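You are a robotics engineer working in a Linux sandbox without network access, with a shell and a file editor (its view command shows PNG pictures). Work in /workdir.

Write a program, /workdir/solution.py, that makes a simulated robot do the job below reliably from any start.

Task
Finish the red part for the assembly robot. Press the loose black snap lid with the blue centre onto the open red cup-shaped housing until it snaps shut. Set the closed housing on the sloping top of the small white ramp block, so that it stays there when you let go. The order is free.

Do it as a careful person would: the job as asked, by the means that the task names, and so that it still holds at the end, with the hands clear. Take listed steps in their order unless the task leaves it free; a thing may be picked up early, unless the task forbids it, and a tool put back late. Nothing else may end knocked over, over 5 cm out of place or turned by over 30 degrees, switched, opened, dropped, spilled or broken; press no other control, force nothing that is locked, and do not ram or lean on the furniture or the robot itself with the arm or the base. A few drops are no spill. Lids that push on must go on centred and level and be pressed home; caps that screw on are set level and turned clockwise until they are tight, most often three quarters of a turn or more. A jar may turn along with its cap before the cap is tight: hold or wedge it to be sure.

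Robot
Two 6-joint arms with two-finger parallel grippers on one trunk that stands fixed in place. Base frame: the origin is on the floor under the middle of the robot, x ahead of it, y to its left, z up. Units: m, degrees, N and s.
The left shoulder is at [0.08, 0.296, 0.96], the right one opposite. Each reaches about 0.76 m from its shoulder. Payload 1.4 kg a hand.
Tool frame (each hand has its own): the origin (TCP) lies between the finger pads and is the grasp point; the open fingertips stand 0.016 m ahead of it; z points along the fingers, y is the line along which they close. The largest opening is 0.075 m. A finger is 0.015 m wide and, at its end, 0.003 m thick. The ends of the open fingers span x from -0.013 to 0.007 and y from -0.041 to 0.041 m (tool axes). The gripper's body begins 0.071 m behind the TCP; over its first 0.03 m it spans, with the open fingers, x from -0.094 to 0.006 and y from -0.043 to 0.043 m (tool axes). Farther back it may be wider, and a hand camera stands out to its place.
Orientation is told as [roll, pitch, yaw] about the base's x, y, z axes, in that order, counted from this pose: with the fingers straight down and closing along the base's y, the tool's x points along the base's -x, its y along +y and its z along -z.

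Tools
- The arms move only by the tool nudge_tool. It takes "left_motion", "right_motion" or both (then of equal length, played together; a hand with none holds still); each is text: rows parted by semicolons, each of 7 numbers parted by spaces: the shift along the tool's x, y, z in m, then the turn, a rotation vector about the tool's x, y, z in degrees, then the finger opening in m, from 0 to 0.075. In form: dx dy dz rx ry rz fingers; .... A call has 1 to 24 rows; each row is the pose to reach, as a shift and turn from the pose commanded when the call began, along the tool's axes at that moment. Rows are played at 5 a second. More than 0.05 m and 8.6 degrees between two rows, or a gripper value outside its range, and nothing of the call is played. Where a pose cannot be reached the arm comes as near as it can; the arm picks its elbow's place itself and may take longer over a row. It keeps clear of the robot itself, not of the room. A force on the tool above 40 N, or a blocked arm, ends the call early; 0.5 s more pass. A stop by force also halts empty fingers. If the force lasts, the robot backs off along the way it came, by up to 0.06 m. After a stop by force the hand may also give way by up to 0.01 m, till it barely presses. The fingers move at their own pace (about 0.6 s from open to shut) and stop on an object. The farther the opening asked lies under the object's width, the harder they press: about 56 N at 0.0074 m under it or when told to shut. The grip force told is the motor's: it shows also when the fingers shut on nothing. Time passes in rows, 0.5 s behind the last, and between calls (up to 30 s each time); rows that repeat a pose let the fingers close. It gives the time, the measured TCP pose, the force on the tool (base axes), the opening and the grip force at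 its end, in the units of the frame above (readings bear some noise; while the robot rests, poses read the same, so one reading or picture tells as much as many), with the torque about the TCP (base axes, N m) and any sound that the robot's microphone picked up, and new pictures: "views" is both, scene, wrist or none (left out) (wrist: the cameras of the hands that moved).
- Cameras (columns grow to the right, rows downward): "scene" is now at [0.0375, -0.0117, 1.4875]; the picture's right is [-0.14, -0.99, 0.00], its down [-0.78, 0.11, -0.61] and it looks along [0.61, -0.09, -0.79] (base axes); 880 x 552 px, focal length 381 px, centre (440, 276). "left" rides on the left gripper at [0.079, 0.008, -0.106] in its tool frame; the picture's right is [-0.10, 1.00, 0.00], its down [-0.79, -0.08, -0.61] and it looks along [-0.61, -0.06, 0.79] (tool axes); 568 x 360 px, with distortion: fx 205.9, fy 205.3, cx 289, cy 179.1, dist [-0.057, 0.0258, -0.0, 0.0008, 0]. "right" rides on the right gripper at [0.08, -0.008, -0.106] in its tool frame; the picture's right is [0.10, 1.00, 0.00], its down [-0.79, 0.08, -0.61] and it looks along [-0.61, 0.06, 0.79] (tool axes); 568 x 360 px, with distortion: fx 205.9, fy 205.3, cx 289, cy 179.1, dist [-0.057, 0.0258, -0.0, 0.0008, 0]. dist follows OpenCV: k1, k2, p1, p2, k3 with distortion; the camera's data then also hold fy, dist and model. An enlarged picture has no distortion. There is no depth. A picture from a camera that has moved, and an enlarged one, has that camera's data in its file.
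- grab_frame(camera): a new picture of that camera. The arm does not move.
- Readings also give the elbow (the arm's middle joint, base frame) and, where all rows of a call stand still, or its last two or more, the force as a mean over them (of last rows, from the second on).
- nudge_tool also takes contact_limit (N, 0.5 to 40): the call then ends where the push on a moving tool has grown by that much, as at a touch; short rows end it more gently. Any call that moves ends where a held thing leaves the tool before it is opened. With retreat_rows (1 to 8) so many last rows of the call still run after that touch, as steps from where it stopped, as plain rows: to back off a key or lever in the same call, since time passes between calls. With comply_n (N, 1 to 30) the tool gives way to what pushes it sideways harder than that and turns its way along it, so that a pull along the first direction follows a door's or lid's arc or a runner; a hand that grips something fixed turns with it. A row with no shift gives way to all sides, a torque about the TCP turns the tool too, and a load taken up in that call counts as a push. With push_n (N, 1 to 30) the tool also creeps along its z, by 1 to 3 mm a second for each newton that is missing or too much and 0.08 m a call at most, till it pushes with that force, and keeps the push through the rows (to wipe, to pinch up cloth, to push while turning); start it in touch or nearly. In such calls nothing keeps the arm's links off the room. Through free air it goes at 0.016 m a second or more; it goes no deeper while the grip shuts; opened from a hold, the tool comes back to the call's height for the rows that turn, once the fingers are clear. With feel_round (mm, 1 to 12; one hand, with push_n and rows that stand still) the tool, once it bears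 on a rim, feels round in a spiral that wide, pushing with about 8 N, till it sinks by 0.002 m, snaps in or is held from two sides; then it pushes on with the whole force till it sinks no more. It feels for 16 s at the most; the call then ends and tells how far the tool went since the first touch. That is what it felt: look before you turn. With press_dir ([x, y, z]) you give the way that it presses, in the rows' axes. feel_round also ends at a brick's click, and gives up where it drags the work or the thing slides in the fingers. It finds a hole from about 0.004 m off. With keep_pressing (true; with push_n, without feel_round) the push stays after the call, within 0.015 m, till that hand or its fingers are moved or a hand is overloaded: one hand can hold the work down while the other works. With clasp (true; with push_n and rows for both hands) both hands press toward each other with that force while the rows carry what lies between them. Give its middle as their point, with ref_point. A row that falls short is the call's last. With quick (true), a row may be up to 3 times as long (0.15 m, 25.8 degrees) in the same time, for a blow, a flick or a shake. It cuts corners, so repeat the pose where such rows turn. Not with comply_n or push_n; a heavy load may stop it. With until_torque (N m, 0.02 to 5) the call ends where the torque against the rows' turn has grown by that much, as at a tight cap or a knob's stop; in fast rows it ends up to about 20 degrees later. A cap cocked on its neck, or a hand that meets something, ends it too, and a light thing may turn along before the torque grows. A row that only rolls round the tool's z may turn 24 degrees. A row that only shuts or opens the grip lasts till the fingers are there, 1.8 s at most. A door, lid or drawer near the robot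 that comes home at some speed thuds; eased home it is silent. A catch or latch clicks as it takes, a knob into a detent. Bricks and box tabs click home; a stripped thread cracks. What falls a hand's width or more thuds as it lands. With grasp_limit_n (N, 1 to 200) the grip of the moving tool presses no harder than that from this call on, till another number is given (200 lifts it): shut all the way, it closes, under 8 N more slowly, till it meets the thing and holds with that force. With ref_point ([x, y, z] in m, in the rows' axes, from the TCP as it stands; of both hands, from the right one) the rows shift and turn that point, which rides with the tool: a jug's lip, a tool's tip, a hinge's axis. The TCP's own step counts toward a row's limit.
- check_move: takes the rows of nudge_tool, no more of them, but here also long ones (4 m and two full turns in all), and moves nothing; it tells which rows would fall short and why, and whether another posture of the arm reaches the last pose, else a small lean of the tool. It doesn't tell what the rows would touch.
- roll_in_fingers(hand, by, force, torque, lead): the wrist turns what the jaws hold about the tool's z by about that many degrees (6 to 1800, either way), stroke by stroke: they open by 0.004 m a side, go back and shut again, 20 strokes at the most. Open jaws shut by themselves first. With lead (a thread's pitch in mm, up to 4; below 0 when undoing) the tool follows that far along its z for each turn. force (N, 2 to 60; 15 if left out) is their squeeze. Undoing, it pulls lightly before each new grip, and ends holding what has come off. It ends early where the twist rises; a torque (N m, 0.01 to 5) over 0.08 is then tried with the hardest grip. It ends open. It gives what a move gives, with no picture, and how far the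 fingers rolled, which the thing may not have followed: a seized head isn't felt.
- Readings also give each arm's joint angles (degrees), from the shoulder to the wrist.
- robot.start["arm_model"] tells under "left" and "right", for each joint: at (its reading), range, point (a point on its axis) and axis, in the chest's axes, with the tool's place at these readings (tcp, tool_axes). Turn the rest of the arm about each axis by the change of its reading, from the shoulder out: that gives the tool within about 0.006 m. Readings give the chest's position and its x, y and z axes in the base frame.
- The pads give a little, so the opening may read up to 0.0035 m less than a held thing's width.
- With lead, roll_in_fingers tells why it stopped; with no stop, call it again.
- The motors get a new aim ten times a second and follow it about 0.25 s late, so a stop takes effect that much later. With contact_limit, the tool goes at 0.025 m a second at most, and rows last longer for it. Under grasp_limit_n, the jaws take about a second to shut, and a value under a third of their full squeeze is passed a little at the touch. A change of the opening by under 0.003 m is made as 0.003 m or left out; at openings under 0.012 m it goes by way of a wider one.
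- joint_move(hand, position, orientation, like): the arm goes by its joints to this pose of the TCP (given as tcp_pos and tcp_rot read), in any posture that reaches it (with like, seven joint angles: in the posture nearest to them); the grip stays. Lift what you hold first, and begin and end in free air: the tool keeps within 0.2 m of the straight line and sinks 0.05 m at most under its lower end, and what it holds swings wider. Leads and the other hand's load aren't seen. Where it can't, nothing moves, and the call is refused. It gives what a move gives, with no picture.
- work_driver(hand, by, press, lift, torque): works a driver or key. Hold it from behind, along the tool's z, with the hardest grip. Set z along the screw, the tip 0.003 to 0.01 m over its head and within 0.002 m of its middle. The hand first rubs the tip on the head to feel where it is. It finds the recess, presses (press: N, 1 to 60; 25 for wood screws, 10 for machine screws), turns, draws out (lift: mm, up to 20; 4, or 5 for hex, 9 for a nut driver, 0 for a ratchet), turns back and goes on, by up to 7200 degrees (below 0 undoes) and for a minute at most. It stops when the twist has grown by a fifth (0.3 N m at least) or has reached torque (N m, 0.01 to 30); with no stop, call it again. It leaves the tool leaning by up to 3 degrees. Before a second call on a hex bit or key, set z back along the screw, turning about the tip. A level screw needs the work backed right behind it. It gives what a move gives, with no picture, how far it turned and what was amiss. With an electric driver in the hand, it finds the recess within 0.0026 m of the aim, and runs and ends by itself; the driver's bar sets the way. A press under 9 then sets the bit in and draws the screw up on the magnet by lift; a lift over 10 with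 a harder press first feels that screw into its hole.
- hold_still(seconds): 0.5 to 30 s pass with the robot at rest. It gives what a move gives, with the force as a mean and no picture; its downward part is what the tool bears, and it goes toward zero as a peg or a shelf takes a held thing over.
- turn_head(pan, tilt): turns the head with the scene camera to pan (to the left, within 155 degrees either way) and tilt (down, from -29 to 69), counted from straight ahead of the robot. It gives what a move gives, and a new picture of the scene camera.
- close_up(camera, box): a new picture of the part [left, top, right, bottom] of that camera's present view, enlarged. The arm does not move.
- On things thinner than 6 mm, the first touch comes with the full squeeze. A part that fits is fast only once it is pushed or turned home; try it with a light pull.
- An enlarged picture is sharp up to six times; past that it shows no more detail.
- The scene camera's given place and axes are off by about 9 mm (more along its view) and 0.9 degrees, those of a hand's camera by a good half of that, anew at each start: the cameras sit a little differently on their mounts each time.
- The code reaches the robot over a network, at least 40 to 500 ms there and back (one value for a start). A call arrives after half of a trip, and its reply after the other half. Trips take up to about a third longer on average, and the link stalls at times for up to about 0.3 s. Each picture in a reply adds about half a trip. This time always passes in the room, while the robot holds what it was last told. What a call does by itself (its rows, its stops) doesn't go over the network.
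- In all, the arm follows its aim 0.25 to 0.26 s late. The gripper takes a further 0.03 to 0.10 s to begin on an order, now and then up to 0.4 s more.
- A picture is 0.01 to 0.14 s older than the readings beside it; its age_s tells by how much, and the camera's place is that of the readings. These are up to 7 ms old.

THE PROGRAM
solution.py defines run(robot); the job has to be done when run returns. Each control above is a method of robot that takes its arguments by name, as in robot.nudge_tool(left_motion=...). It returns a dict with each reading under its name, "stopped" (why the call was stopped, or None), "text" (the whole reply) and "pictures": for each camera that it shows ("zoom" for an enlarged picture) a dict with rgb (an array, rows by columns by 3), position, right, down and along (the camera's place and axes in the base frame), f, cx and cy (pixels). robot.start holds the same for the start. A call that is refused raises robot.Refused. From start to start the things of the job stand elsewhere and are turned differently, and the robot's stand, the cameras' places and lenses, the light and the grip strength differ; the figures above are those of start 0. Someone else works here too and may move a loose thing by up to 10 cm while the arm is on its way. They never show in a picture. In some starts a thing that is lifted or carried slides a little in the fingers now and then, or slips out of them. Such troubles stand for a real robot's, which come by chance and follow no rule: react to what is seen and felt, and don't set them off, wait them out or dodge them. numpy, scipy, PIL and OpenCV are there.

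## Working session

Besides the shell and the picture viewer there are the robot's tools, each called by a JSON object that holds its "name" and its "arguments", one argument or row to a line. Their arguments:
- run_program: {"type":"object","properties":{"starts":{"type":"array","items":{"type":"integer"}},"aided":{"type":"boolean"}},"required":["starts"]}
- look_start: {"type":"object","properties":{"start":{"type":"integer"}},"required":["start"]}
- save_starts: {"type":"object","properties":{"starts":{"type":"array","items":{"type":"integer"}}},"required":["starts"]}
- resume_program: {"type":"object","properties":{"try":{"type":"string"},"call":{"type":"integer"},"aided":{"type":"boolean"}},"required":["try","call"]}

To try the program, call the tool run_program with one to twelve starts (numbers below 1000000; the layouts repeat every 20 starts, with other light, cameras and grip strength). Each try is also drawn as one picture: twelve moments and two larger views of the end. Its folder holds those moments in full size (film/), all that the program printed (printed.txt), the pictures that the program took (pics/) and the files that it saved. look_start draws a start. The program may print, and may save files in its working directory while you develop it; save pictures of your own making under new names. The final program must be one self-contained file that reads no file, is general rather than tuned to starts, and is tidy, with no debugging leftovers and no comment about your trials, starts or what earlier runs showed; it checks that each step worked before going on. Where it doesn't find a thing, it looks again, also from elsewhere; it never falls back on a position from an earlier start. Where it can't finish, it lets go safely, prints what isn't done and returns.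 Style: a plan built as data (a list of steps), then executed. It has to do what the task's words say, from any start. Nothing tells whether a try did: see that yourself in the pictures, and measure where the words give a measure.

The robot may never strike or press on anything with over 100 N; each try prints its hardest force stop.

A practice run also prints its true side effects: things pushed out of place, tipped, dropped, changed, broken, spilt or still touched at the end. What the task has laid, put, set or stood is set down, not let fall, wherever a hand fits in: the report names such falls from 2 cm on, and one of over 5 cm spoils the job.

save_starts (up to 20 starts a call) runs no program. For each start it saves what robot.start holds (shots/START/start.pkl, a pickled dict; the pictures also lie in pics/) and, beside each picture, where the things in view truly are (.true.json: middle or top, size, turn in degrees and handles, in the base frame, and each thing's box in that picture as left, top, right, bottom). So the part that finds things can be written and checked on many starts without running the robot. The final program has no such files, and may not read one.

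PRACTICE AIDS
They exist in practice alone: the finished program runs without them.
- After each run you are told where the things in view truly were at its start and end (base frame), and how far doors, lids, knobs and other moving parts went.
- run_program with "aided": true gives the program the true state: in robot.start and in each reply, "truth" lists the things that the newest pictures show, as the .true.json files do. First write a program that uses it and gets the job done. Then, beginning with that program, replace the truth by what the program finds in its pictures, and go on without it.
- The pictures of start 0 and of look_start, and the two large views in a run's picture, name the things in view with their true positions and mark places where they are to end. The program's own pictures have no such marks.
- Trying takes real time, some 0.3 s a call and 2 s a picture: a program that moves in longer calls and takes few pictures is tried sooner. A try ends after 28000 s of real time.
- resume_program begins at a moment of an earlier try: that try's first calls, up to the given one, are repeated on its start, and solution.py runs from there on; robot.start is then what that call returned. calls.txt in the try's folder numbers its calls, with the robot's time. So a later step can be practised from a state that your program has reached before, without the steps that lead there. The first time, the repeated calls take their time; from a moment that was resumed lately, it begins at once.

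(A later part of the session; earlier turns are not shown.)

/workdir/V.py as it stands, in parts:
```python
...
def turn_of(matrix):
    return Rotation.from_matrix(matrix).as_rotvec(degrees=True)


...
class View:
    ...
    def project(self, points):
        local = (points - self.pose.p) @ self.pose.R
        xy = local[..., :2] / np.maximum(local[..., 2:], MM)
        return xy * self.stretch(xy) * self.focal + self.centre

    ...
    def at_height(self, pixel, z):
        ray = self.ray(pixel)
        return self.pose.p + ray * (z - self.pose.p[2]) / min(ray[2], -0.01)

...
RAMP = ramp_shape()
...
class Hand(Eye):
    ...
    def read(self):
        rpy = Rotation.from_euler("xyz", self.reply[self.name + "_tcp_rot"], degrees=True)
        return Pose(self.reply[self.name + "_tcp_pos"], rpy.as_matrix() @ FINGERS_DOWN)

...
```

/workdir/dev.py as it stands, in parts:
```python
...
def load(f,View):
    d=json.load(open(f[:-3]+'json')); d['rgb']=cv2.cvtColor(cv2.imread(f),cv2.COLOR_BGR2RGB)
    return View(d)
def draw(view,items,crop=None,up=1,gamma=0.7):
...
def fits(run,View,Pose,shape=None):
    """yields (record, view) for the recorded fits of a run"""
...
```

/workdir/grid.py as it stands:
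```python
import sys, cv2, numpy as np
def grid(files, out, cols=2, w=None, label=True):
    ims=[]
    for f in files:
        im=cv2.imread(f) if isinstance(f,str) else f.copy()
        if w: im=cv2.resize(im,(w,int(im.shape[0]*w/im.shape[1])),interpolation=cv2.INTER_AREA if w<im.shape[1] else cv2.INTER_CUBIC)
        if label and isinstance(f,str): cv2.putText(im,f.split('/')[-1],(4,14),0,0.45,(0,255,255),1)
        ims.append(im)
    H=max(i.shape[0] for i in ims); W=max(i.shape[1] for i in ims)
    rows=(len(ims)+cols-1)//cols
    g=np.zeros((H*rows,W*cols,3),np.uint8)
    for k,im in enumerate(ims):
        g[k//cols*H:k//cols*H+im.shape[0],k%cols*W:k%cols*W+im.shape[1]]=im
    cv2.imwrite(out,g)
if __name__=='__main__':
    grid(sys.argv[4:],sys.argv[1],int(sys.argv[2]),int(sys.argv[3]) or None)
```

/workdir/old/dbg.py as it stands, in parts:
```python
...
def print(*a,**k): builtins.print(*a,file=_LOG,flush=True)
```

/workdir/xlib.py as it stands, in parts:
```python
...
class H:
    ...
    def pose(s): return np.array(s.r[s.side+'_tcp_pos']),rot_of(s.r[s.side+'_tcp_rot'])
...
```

```bash
cd /workdir; python3 grid.py view/a.png 3 560 runs/020_start135/dbg_0{60,61,62}.jpg; grep -vE 'miss r' runs/020_start135/log.txt | awk '/STEP set_on_ramp/{f=1} f' | cut -c1-130 | sed -n '25,60p' | grep -v '^   l t'; grep -E 'pic [0-9]+ ramp|REVIEW' runs/020_start135/log.txt | head -20; python3 - <<'EOF'
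import glob,re
for f in sorted(glob.glob('/workdir/runs/0[12][089]_*/log.txt')):
    L=open(f).read().split('\n'); out=[]; on=False
    for l in L:
        if l.startswith('STEP'): on='set_on_ramp' in l
        if l.startswith(('PLAN','TROUBLE')): on=False
        m=re.match(r'\s+pic \d+ ramp .* share (\S+)',l)
        if m and on: out.append(m.group(1))
    if out: print(f.split('/')[3],' '.join(out[:12]))
EOF
```

```text
   pic 63 ramp [ 0.6603 -0.2992  0.9395] lean [ 1.1 -1.4] share 0.41
   pic 64 ramp [0.5426 0.1986 0.9272] lean [ 0.5 -0.1] share 0.67
   pic 65 closed housing [0.549  0.1962 0.9444] lean [ 2.5 21.9] share 1.0
PLAN []
   pic 1 ramp [0.5591 0.1962 0.9223] lean [-0.3  0.1] share 0.78
   pic 2 ramp [ 0.6185 -0.2529  0.9126] lean [0.2 1.7] share 0.35
   pic 8 ramp [0.559  0.1962 0.9223] lean [-0.3  0.1] share 0.8
   pic 9 ramp [ 0.6158 -0.2519  0.9152] lean [0.1 2.1] share 0.38
   pic 22 ramp [0.5589 0.1962 0.9224] lean [-0.3  0.1] share 0.81
   pic 23 ramp [ 0.6652 -0.3015  0.9358] lean [ 0.8 -0.9] share 0.38
REVIEW ramp [ -6. -10.   8.]
REVIEW housing [ -8. -15.   7.]
REVIEW lid [ -6. -10.   8.]
   pic 51 ramp [0.5588 0.1962 0.9225] lean [-0.3  0.1] share 0.83
   pic 52 ramp [ 0.6195 -0.2534  0.9117] lean [0.1 1.6] share 0.38
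REVIEW ramp [-5. -2.  4.]
REVIEW closed housing [-6. -0.  4.]
   pic 60 ramp [0.541  0.2093 0.8862] lean [0.3 3.1] share 0.55
   pic 62 ramp [0.5573 0.2168 0.8863] lean [7.4 1.9] share 0.28
   pic 63 ramp [ 0.6603 -0.2992  0.9395] lean [ 1.1 -1.4] share 0.41
   pic 64 ramp [0.5426 0.1986 0.9272] lean [ 0.5 -0.1] share 0.67
018_start0 0.81 0.79 0.81 0.81 0.82 0.88 0.91 0.91 0.65 0.26 0.67
018_start14 0.86 0.73 0.76 0.74 0.65 0.35
018_start16 0.53 0.81 0.79 0.79 0.8 0.81 0.82 0.8 0.8 0.85 0.39 0.58
018_start2 0.81 0.79 0.83 0.79 0.81 0.81 0.75 0.72 0.3 0.72
018_start3 0.81 0.74 0.77 0.74 0.75 0.78 0.75 0.77 0.7 0.3
018_start5 0.41 0.73 0.73 0.74 0.76 0.79 0.71 0.75 0.71 0.64 0.3
018_start9 0.69 0.83 0.89 0.89 0.87 0.87 0.92 0.6 0.27
019_start100 0.76 0.73 0.81 0.8
019_start101 0.78 0.78 0.81 0.81
019_start102 0.79 0.8 0.83 0.82 0.81 0.8 0.81 0.85
019_start106 0.72 0.87 0.88 0.86 0.84
019_start108 0.91 0.77 0.77 0.76
019_start109 0.75 0.73 0.81 0.85
019_start111 0.76 0.77 0.8 0.82 0.8 0.79 0.81
019_start112 0.69 0.82 0.83 0.8 0.81
019_start115 0.79 0.81 0.8 0.84
019_start116 0.68 0.82 0.83 0.85
019_start117 0.74 0.76 0.73 0.76 0.76 0.72 0.74 0.73 0.77 0.71 0.76
019_start119 0.82 0.81 0.77 0.84 0.81 0.8 0.8 0.84 0.83 0.79 0.8 0.82
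020_start120 0.88 0.92 0.89 0.89 0.9
020_start123 0.76 0.79 0.79 0.79 0.78
020_start124 0.72 0.77 0.79 0.78 0.83 0.76 0.74
020_start127 0.84 0.63 0.66 0.67 0.72 0.66
020_start129 0.72 0.76 0.78 0.84
020_start135 0.55 0.28
020_start137 0.81 0.77 0.79 0.78
020_start139 0.91 0.82 0.84 0.84
```

View /workdir/view/a.png

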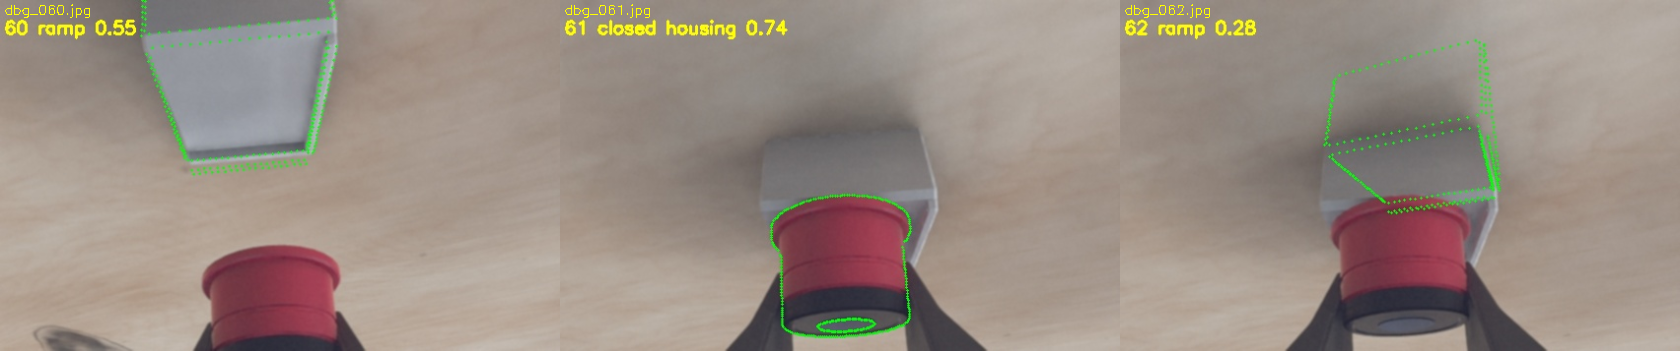

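```bash
cd /workdir; grep -vE 'miss r' runs/020_start135/log.txt | awk '/STEP pick left closed/{f=1} f' | cut -c1-150 | head -24; python3 - <<'EOF'
from V import *
import dev
for r,v in dev.fits('runs/020_start135',View,Pose,['ramp']):
    if r['n'] in (60,62):
        print(r['n'],r['guess'].p,r['pose'].p,v.pose.p,v.size,v.focal,r['radius'],turn_of(r['guess'].R))
        if r['n']==60: cv2.imwrite('view/a.png',np.hstack([dev.draw(v,[(RAMP,r['guess'])],up=1.5),dev.draw(v,[(RAMP,r['pose'])],up=1.5)]))
EOF
grep -E 'close_up' runs/020_start135/calls.txt | tail -12 | cut -c1-160
```

```text
STEP pick left closed housing ramp
   l t127.8 at [ 375.3    3.3 1010.7] q [43.4 16.9 80.7 51.6 90.1 -0.6] lag [ 0.3   0.78 -0.85 -0.66  0.12  0.21] F [-3.3, 3.7, -3.4] w 0.0746 0.0 
   pic 54 closed housing [0.3889 0.0116 0.9087] lean [-0.9 -0.3] share 0.99
   l t130.4 at [383.3  16.9 969.9] q [41.2 12.1 97.8 34.5 90.   0. ] lag [-0.18 -0.38  0.2  -0.23  0.1   0.29] F [5.5, -5.3, 3.0] w 0.0556 0.1 
   pic 55 closed housing [0.3907 0.0128 0.908 ] lean [-0.2 -0.1] share 0.95
   l t132.8 at [387.   17.5 937.1] q [ 40.8  14.1 102.7  28.1  89.8  -0.1] lag [-0.05  0.56  0.34 -0.32  0.2   0.1 ] F [-4.0, 1.2, 1.8] w 0.0556 0.0 
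   pic 56 closed housing [0.39   0.0129 0.9077] lean [0.5 0.3] share 0.84
GRIPMISS [-0.7 -1.3 -1.5]
   l t134.9 at [387.   17.3 936.6] q [ 40.8  14.2 102.8  28.   89.8  -0.1] lag [-0.1   0.58  0.34 -0.26  0.2   0.1 ] F [-1.97, 1.17, 0.85] w 0.0385 50
   pic 57 closed housing [0.3913 0.0133 0.9077] lean [-0.2 -0.1] share 0.8
STEP set_on_ramp left closed housing ramp
AIM ramp lean 12.0
   l t137.1 at [386.2  17.9 958. ] q [40.8 13.1 99.2 32.6 89.8 -0.1] lag [ 0.   -0.57 -0.75  0.47  0.    0.  ] F [-0.6, -0.2, -3.5] w 0.0385 50.4 
   pic 58 closed housing [0.3904 0.014  0.9291] lean [-0.2 -0.2] share 0.81
   l t141.3 at [563.6 206.8 991.7] q [11.1 52.1 26.4 77.9 91.8 -0.4] lag [-0.28 -1.24  2.58 -2.05  0.32  0.3 ] F [-1.7, -0.9, -1.0] w 0.0385 50.0 
   pic 59 closed housing [0.5634 0.2077 0.9623] lean [ 4.1 11. ] share 0.8
   pic 60 ramp [0.541  0.2093 0.8862] lean [0.3 3.1] share 0.55
AIM ramp lean 8.0
   l t144.6 at [561.8 203.5 994.2] q [11.4 45.1 39.4 69.5 91.4 -0.2] lag [ 0.08  2.27  2.27  2.78 -0.98  0.51] F [-8.4, 1.8, 1.8] w 0.0385 50.2 
   l t146.2 at [547.9 204.8 968.8] q [11.3 47.4 40.  72.6 90.8 -0.5] lag [ 0.1   1.58  2.08  1.75 -0.74  0.3 ] F [-0.7, 0.6, 7.5] w 0.0385 50.2 
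   pic 61 closed housing [0.5472 0.2055 0.9395] lean [ 3.9 12.2] share 0.74
   pic 62 ramp [0.5573 0.2168 0.8863] lean [7.4 1.9] share 0.28
TROUBLE the ramp is not where it was
   l t148.7 at [549.  205.8 969. ] q [11.2 47.5 39.7 72.7 90.7 -0.6] lag [ 0.1 -0.1  0.3 -0.1  0.1  0.1] F [-7.5, 1.8, 1.7] w 0.0385 50.4 
60 [0.5703 0.2116 0.9088] [0.541  0.2093 0.8862] [0.4505 0.2312 1.0491] [568 357] [429.4 429.4] 0.035 [ -0.       0.     -14.8909]
62 [0.5467 0.2087 0.8851] [0.5573 0.2168 0.8863] [0.4356 0.231  1.027 ] [568 357] [430.6 430.6] 0.008 [ -0.       0.     -13.7942]
101 123.0 s close_up
104 128.1 s close_up
106 130.7 s close_up
108 133.1 s close_up
110 135.3 s close_up
112 137.4 s close_up
114 141.6 s close_up
115 142.3 s close_up
118 146.6 s close_up
138 172.5 s close_up
139 173.6 s close_up
140 174.7 s close_up
```

View /workdir/view/a.png

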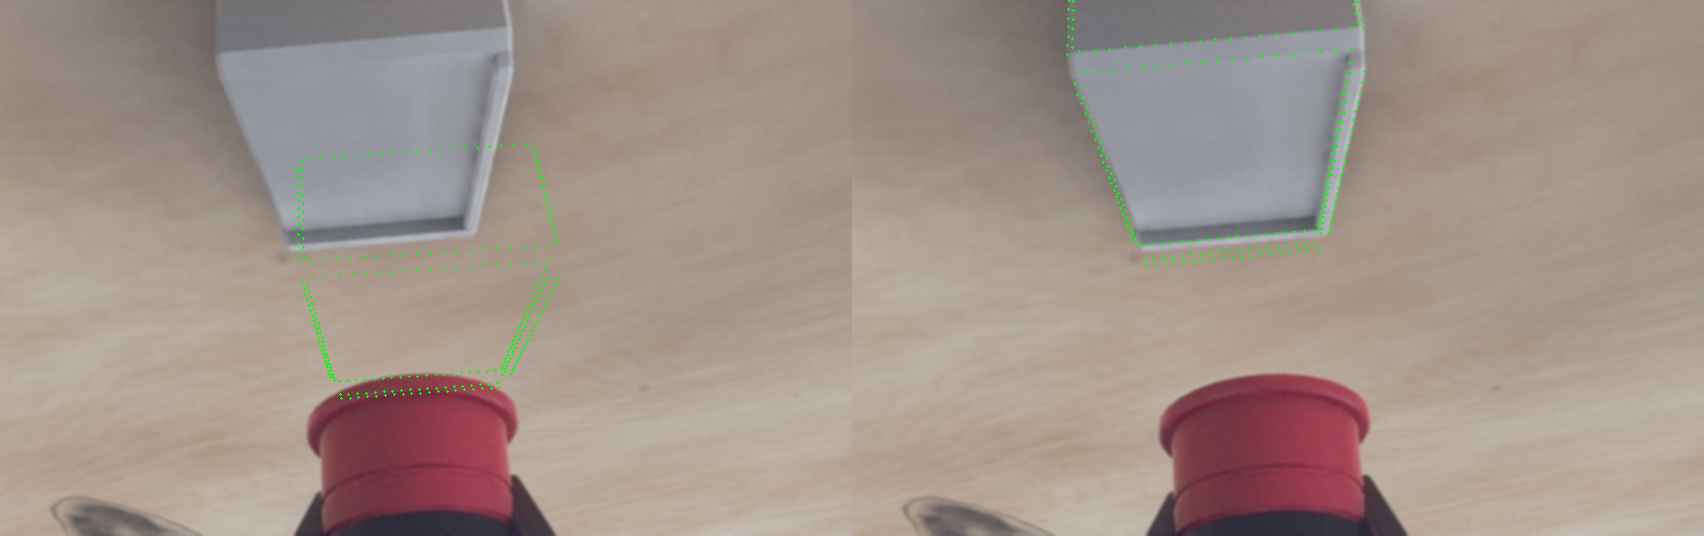

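```bash
cd /workdir; sed -n '111,120p' runs/020_start135/calls.txt | cut -c1-200; ls runs/020_start135/film runs/020_start135/pics | tr '\n' ' ' | cut -c1-200; ls runs/020_start135/pics | tail -22 | tr '\n' ' '; for n in 112 114 115 118; do cat runs/020_start135/pics/${n}_zoom.json | tr -d ' \n'; echo; done; grep -A3 -E 't141.3|t144.6' runs/020_start135/log.txt | cut -c1-170; grep -E 'tips' runs/020_start135/log.txt; python3 grid.py view/a.png 2 800 runs/020_start135/film/0[89]* runs/020_start135/film/1*
```

```text
111 137.1 s nudge_tool
112 137.4 s close_up
113 141.3 s nudge_tool
114 141.6 s close_up
115 142.3 s close_up
116 144.6 s nudge_tool
117 146.2 s nudge_tool
118 146.6 s close_up
119 148.7 s nudge_tool
120 149.0 s grab_frame
runs/020_start135/film: 00_0s.png 01_15s.png 02_28s.png 03_48s.png 04_68s.png 05_79s.png 06_91s.png 07_111s.png 08_124s.png 09_146s.png 10_166s.png 11_175s.png  runs/020_start135/pics: 000_left.json 0
126_zoom.json 126_zoom.png 128_zoom.json 128_zoom.png 131_zoom.json 131_zoom.png 132_zoom.json 132_zoom.png 136_zoom.json 136_zoom.png 138_scene.json 138_scene.png 157_scene.json 157_scene.png 158_zoom.json 158_zoom.png 159_zoom.json 159_zoom.png 160_zoom.json 160_zoom.png 161_scene.json 161_scene.png 
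{"position":[0.0389,0.0075,1.4923],"right":[0.0882,-0.9961,0.0],"down":[-0.763,-0.0675,-0.6428],"along":[0.6403,0.0567,-0.766],"f":2130.5,"cx":844.1,"cy":407.7,"age_s":0.018}
{"position":[0.0389,0.0075,1.4923],"right":[0.0882,-0.9961,0.0],"down":[-0.763,-0.0675,-0.6428],"along":[0.6403,0.0567,-0.766],"f":2135.3,"cx":-472.0,"cy":468.0,"age_s":0.046}

   l t141.3 at [563.6 206.8 991.7] q [11.1 52.1 26.4 77.9 91.8 -0.4] lag [-0.28 -1.24  2.58 -2.05  0.32  0.3 ] F [-1.7, -0.9, -1.0] w 0.0385 50.0 
      miss r,t,z [-1.8 -1.4 -4.3]
   pic 59 closed housing [0.5634 0.2077 0.9623] lean [ 4.1 11. ] share 0.8
   pic 60 ramp [0.541  0.2093 0.8862] lean [0.3 3.1] share 0.55
--
   l t144.6 at [561.8 203.5 994.2] q [11.4 45.1 39.4 69.5 91.4 -0.2] lag [ 0.08  2.27  2.27  2.78 -0.98  0.51] F [-8.4, 1.8, 1.8] w 0.0385 50.2 
      miss r,t,z [18.   2.  35.5]
   l t146.2 at [547.9 204.8 968.8] q [11.3 47.4 40.  72.6 90.8 -0.5] lag [ 0.1   1.58  2.08  1.75 -0.74  0.3 ] F [-0.7, 0.6, 7.5] w 0.0385 50.2 
      miss r,t,z [ 4.1  0.6 10.1]
   pic 5 tips [ 20.3  -1.7 -28.2] [ 0.6 -0.   0.4] share 0
   pic 12 tips [ 5.3  3.4 -0.4] [-0.2 -0.  -0.1] share 0
   pic 26 tips [ 3.1  2.8 -7.1] [-0.4 -0.  -0.2] share 0cat: runs/020_start135/pics/112_zoom.json: No such file or directory
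cat: runs/020_start135/pics/118_zoom.json: No such file or directory
```

View /workdir/view/a.png

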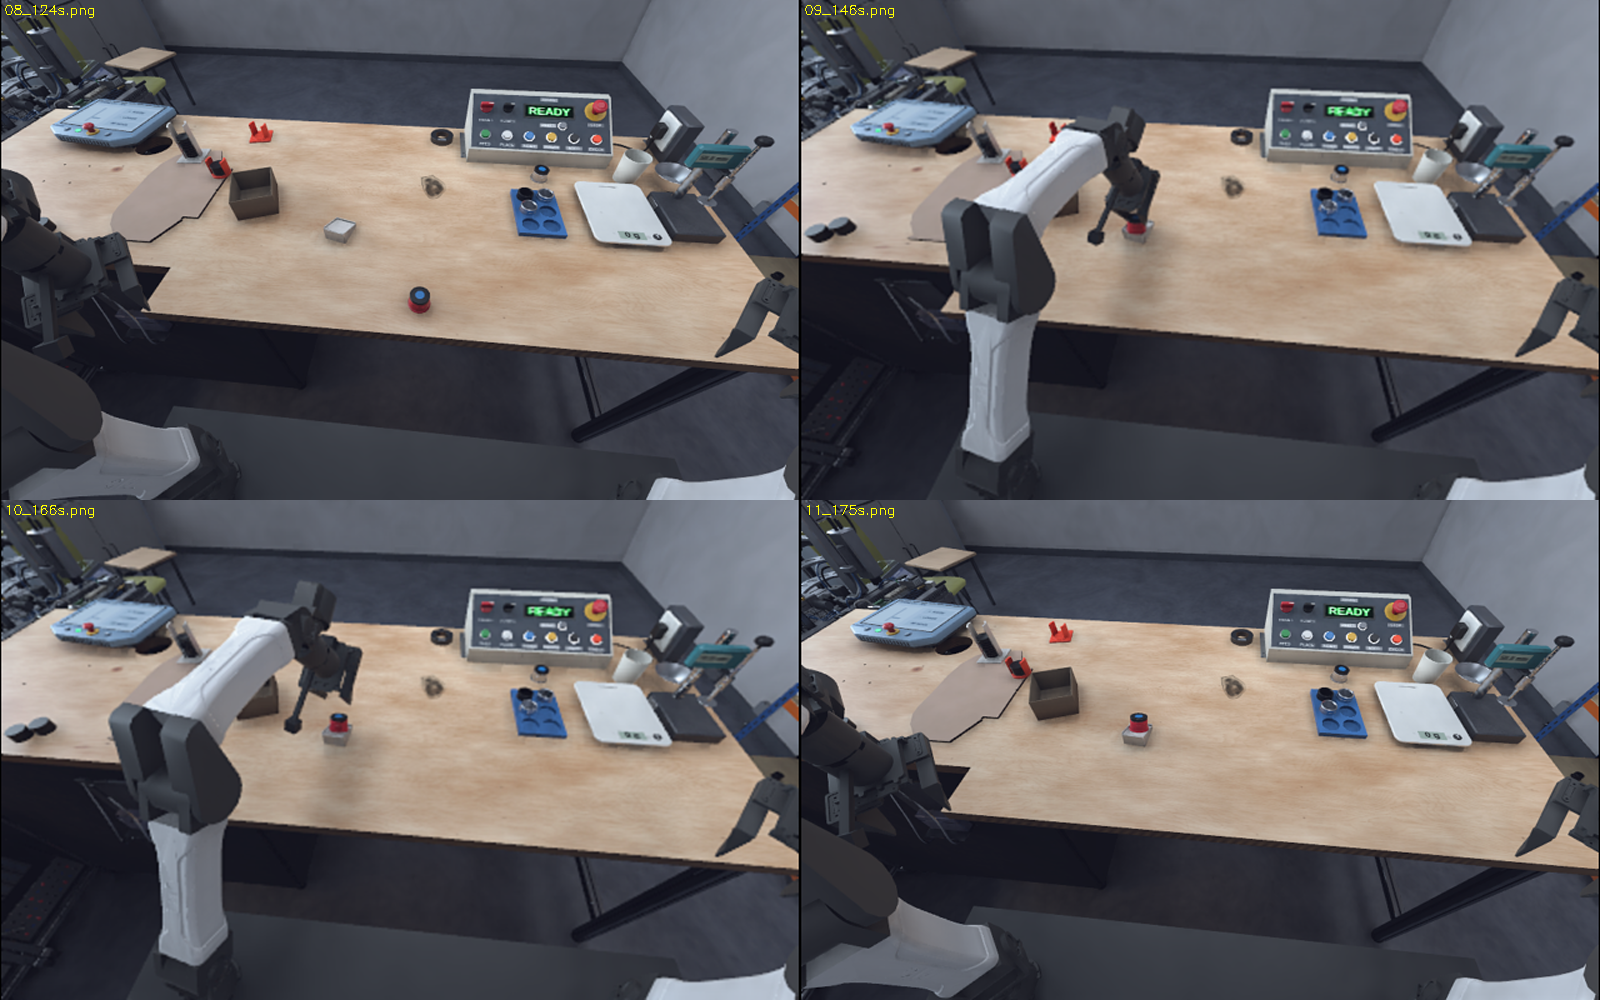

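```bash
cd /workdir; for n in 128 131 132 136; do cat runs/020_start135/pics/${n}_zoom.json | tr -d ' \n'; echo; done; python3 - <<'EOF'
from V import *
import dev,json,glob
np.set_printoptions(precision=4,suppress=True)
for r,v in dev.fits('runs/020_start135',View,Pose):
    if 56<=r['n']<=62: print(r['n'],r['shape'],v.pose.p,v.pose.axis)
EOF
python3 grid.py view/a.png 3 560 runs/020_start135/dbg_0{58,59,60}.jpg; cat runs/020_start135/pics/000_left.json | tr -d ' \n' | cut -c1-300
```

```text
{"position":[0.2961,0.1066,0.9989],"right":[0.7132,0.6988,0.0542],"down":[0.1705,-0.248,0.9537],"along":[0.6799,-0.6709,-0.296],"f":789.5,"cx":278.2,"cy":303.5,"age_s":0.039}
{"position":[0.453,0.234,1.0501],"right":[0.2761,0.9587,0.0687],"down":[0.4717,-0.1974,0.8594],"along":[0.8374,-0.2049,-0.5067],"f":789.5,"cx":278.2,"cy":303.5,"age_s":0.019}
{"position":[0.4543,0.2338,1.052],"right":[0.2749,0.9589,0.0707],"down":[0.4547,-0.1944,0.8692],"along":[0.8472,-0.2068,-0.4895],"f":429.4,"cx":270.3,"cy":386.7,"age_s":0.014}
{"position":[0.4404,0.2336,1.0413],"right":[0.2882,0.9564,0.049],"down":[0.5017,-0.1944,0.8429],"along":[0.8156,-0.2183,-0.5359],"f":430.6,"cx":279.8,"cy":336.4,"age_s":0.037}
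56 closed housing [0.296  0.1027 0.9712] [ 0.6946 -0.6852 -0.2193]
57 closed housing [0.2958 0.1026 0.9697] [ 0.6961 -0.686  -0.2116]
58 closed housing [0.2951 0.1034 0.9909] [ 0.6955 -0.6872 -0.2098]
59 closed housing [0.4505 0.2312 1.0491] [ 0.8884 -0.219  -0.4034]
60 ramp [0.4505 0.2312 1.0491] [ 0.8884 -0.219  -0.4034]
61 closed housing [0.4356 0.231  1.027 ] [ 0.882  -0.2326 -0.4098]
62 ramp [0.4356 0.231  1.027 ] [ 0.882  -0.2326 -0.4098]
{"position":[0.2249,0.3095,1.1397],"right":[0.0969,0.9953,0.0045],"down":[0.7948,-0.0801,0.6016],"along":[0.5991,-0.0547,-0.7988],"f":205.9,"cx":289.0,"cy":179.1,"fy":205.3,"dist":[-0.057,0.0258,-0.0,0.0008,0],"model":"radial","age_s":0.02}
```

View /workdir/view/a.png

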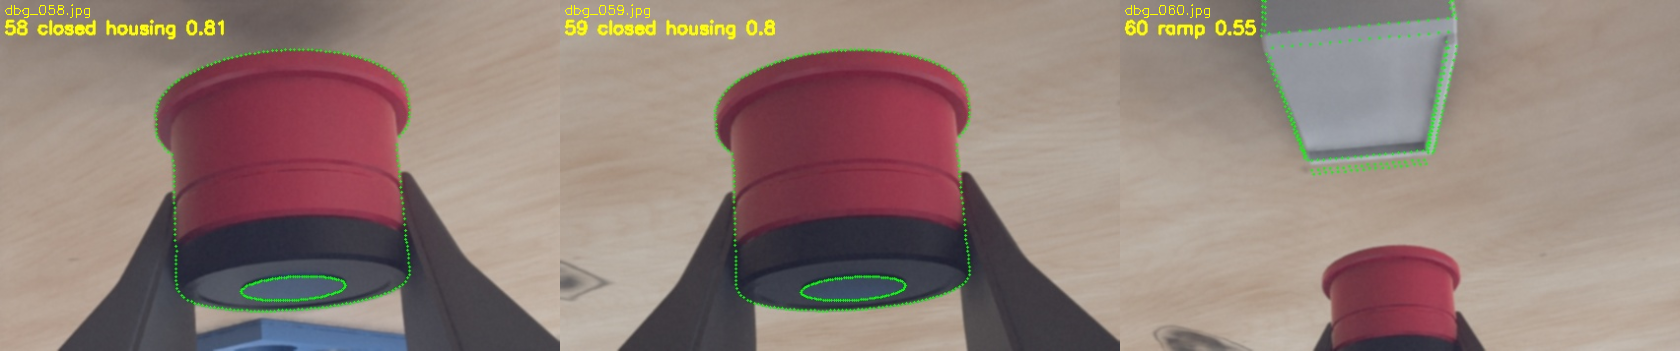

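```bash
cd /workdir; python3 - <<'EOF'
from V import *
import dev,json,glob
np.set_printoptions(precision=4,suppress=True)
s=dev.load('runs/020_start135/pics/138_scene.png',View) 
s=dev.load('runs/020_start135/pics/157_scene.png',View)
k=s.at_height(np.array([432,187])*1.1,0.92); print('knot',k)
for r,v in dev.fits('runs/020_start135',View,Pose):
    if r['n'] in(59,60,61): print(r['n'],v.project(k),v.size)
EOF
grep -vE 'miss r|^   [lr] t' runs/020_start135/log.txt | head -14 | cut -c1-150;  python3 grid.py view/a.png 2 850 runs/020_start135/pics/13[126]_zoom.png runs/020_start135/pics/138_scene.png
```

```text
knot [ 0.7533 -0.0193  0.92  ]
59 [-75.4031 384.4026] [568 357]
60 [ 77.7513 430.4739] [568 357]
61 [102.5175 409.4303] [568 357]
   pic 1 ramp [0.5591 0.1962 0.9223] lean [-0.3  0.1] share 0.78
   pic 2 ramp [ 0.6185 -0.2529  0.9126] lean [0.2 1.7] share 0.35
   pic 3 housing [0.503  0.0254 0.9272] lean [-0.1  0.2] share 0.92
   pic 4 lid [ 0.4949 -0.0863  0.9271] lean [-0.1 -0.3] share 0.99
PLAN [('l', 'housing', 'free spot'), ('r', 'lid', 'housing'), ('l', 'closed housing', 'ramp')]
STEP pick left housing free spot
   pic 5 tips [ 20.3  -1.7 -28.2] [ 0.6 -0.   0.4] share 0
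   pic 6 housing [0.5068 0.0472 0.9078] lean [2.9 4.4] share 0.98
   pic 7 housing [0.5143 0.0425 0.8857] lean [ 0.1 -0. ] share 0.01
TROUBLE the housing is not where it was
   pic 8 ramp [0.559  0.1962 0.9223] lean [-0.3  0.1] share 0.8
   pic 9 ramp [ 0.6158 -0.2519  0.9152] lean [0.1 2.1] share 0.38
   pic 10 housing [0.47   0.0775 0.9273] lean [-0.1  0.4] share 0.93
   pic 11 lid [ 0.4949 -0.0864  0.927 ] lean [-0.1 -0.4] share 0.99
```

View /workdir/view/a.png

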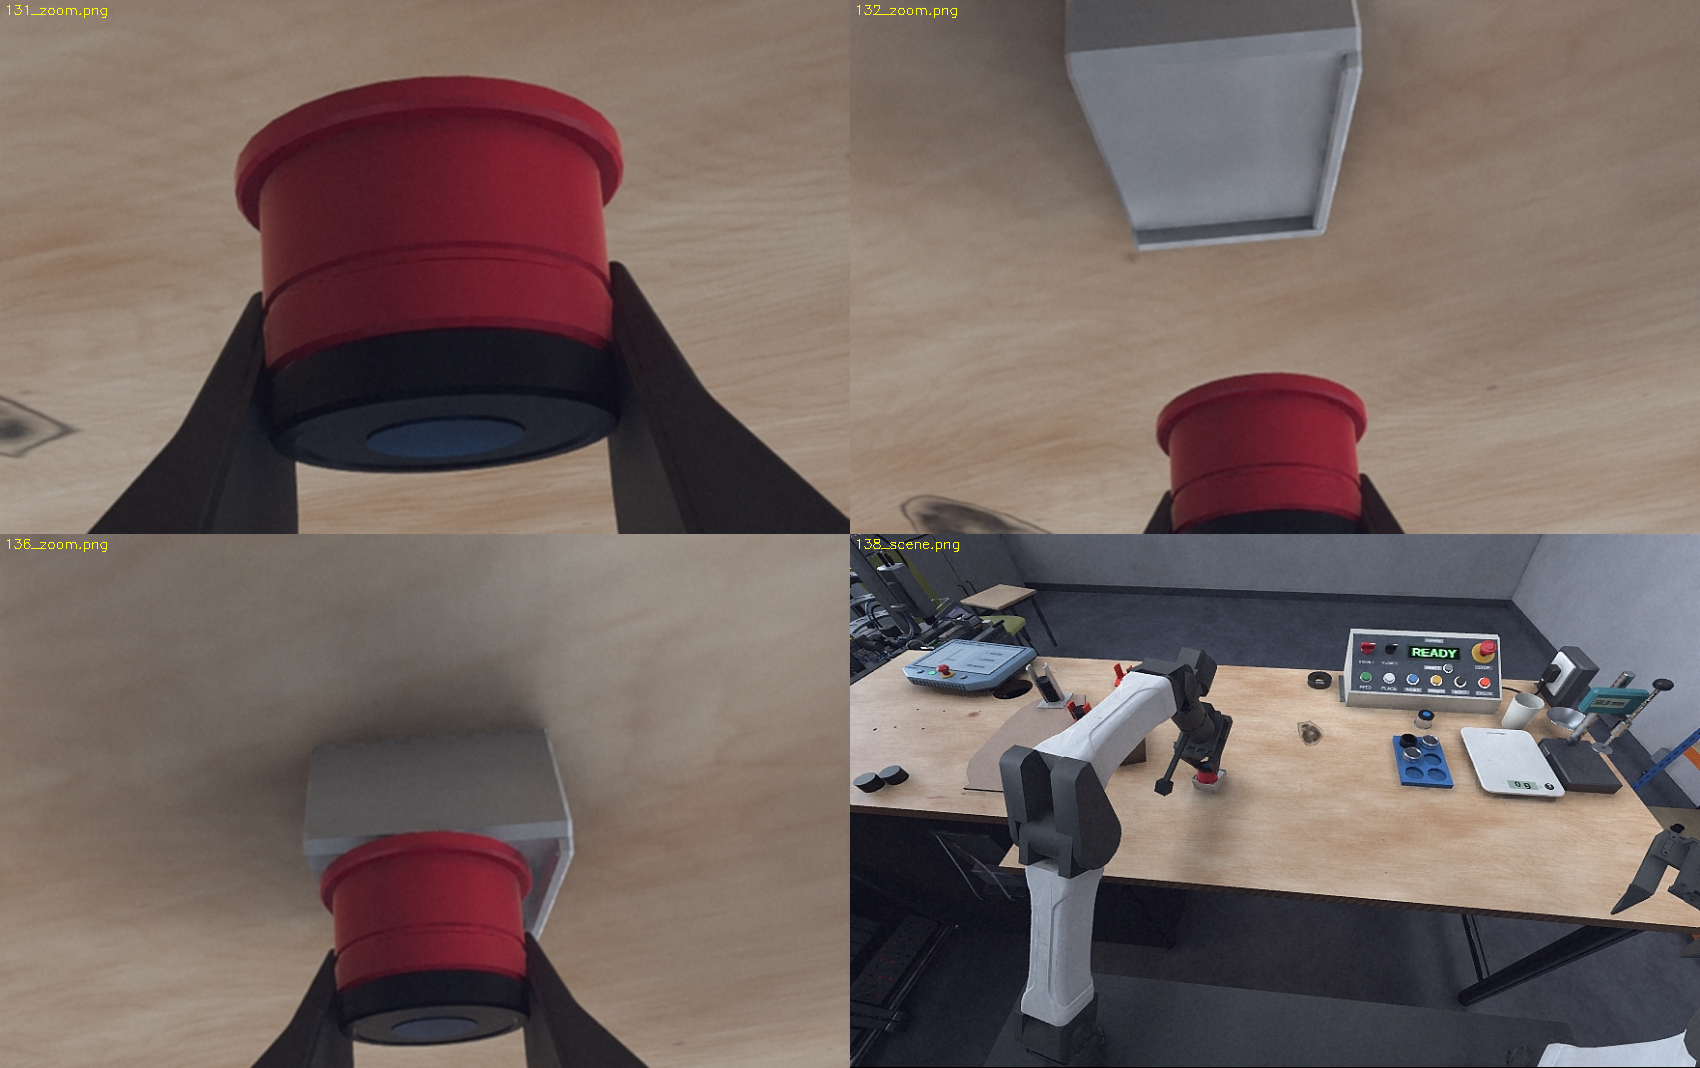

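```bash
cd /workdir; ls; wc -l vis.py parts.py arm.py hand.py job.py dbg.py; cat mk.sh
```

```text
V.py
arm.py
dbg.py
dev.py
exp.py
exp_lid.py
geo1.py
geo2.py
geo3.py
geo4.py
geo5.py
geo6.py
geo7.py
grid.py
hand.py
id1.py
id2.py
id3.py
job.py
kin.py
mk.sh
old
parts.py
pics
plot.py
ramp_fits.pkl
ramp_views.pkl
runs
rv.py
shots
solution.py
start0
t1.py
t2.py
t3.py
t4.py
t5.py
t6.py
view
vis.py
xlib.py
  318 vis.py
  117 parts.py
   80 arm.py
  229 hand.py
  461 job.py
   48 dbg.py
 1253 total
# debug build; `sh mk.sh final` strips the DBG lines
if [ "$1" = final ]; then cat vis.py parts.py arm.py hand.py job.py | grep -v '^ *DBG' > solution.py
else cat vis.py parts.py arm.py hand.py dbg.py job.py > solution.py; fi
cat vis.py parts.py arm.py hand.py job.py | grep -v '^ *DBG' > V.py
```

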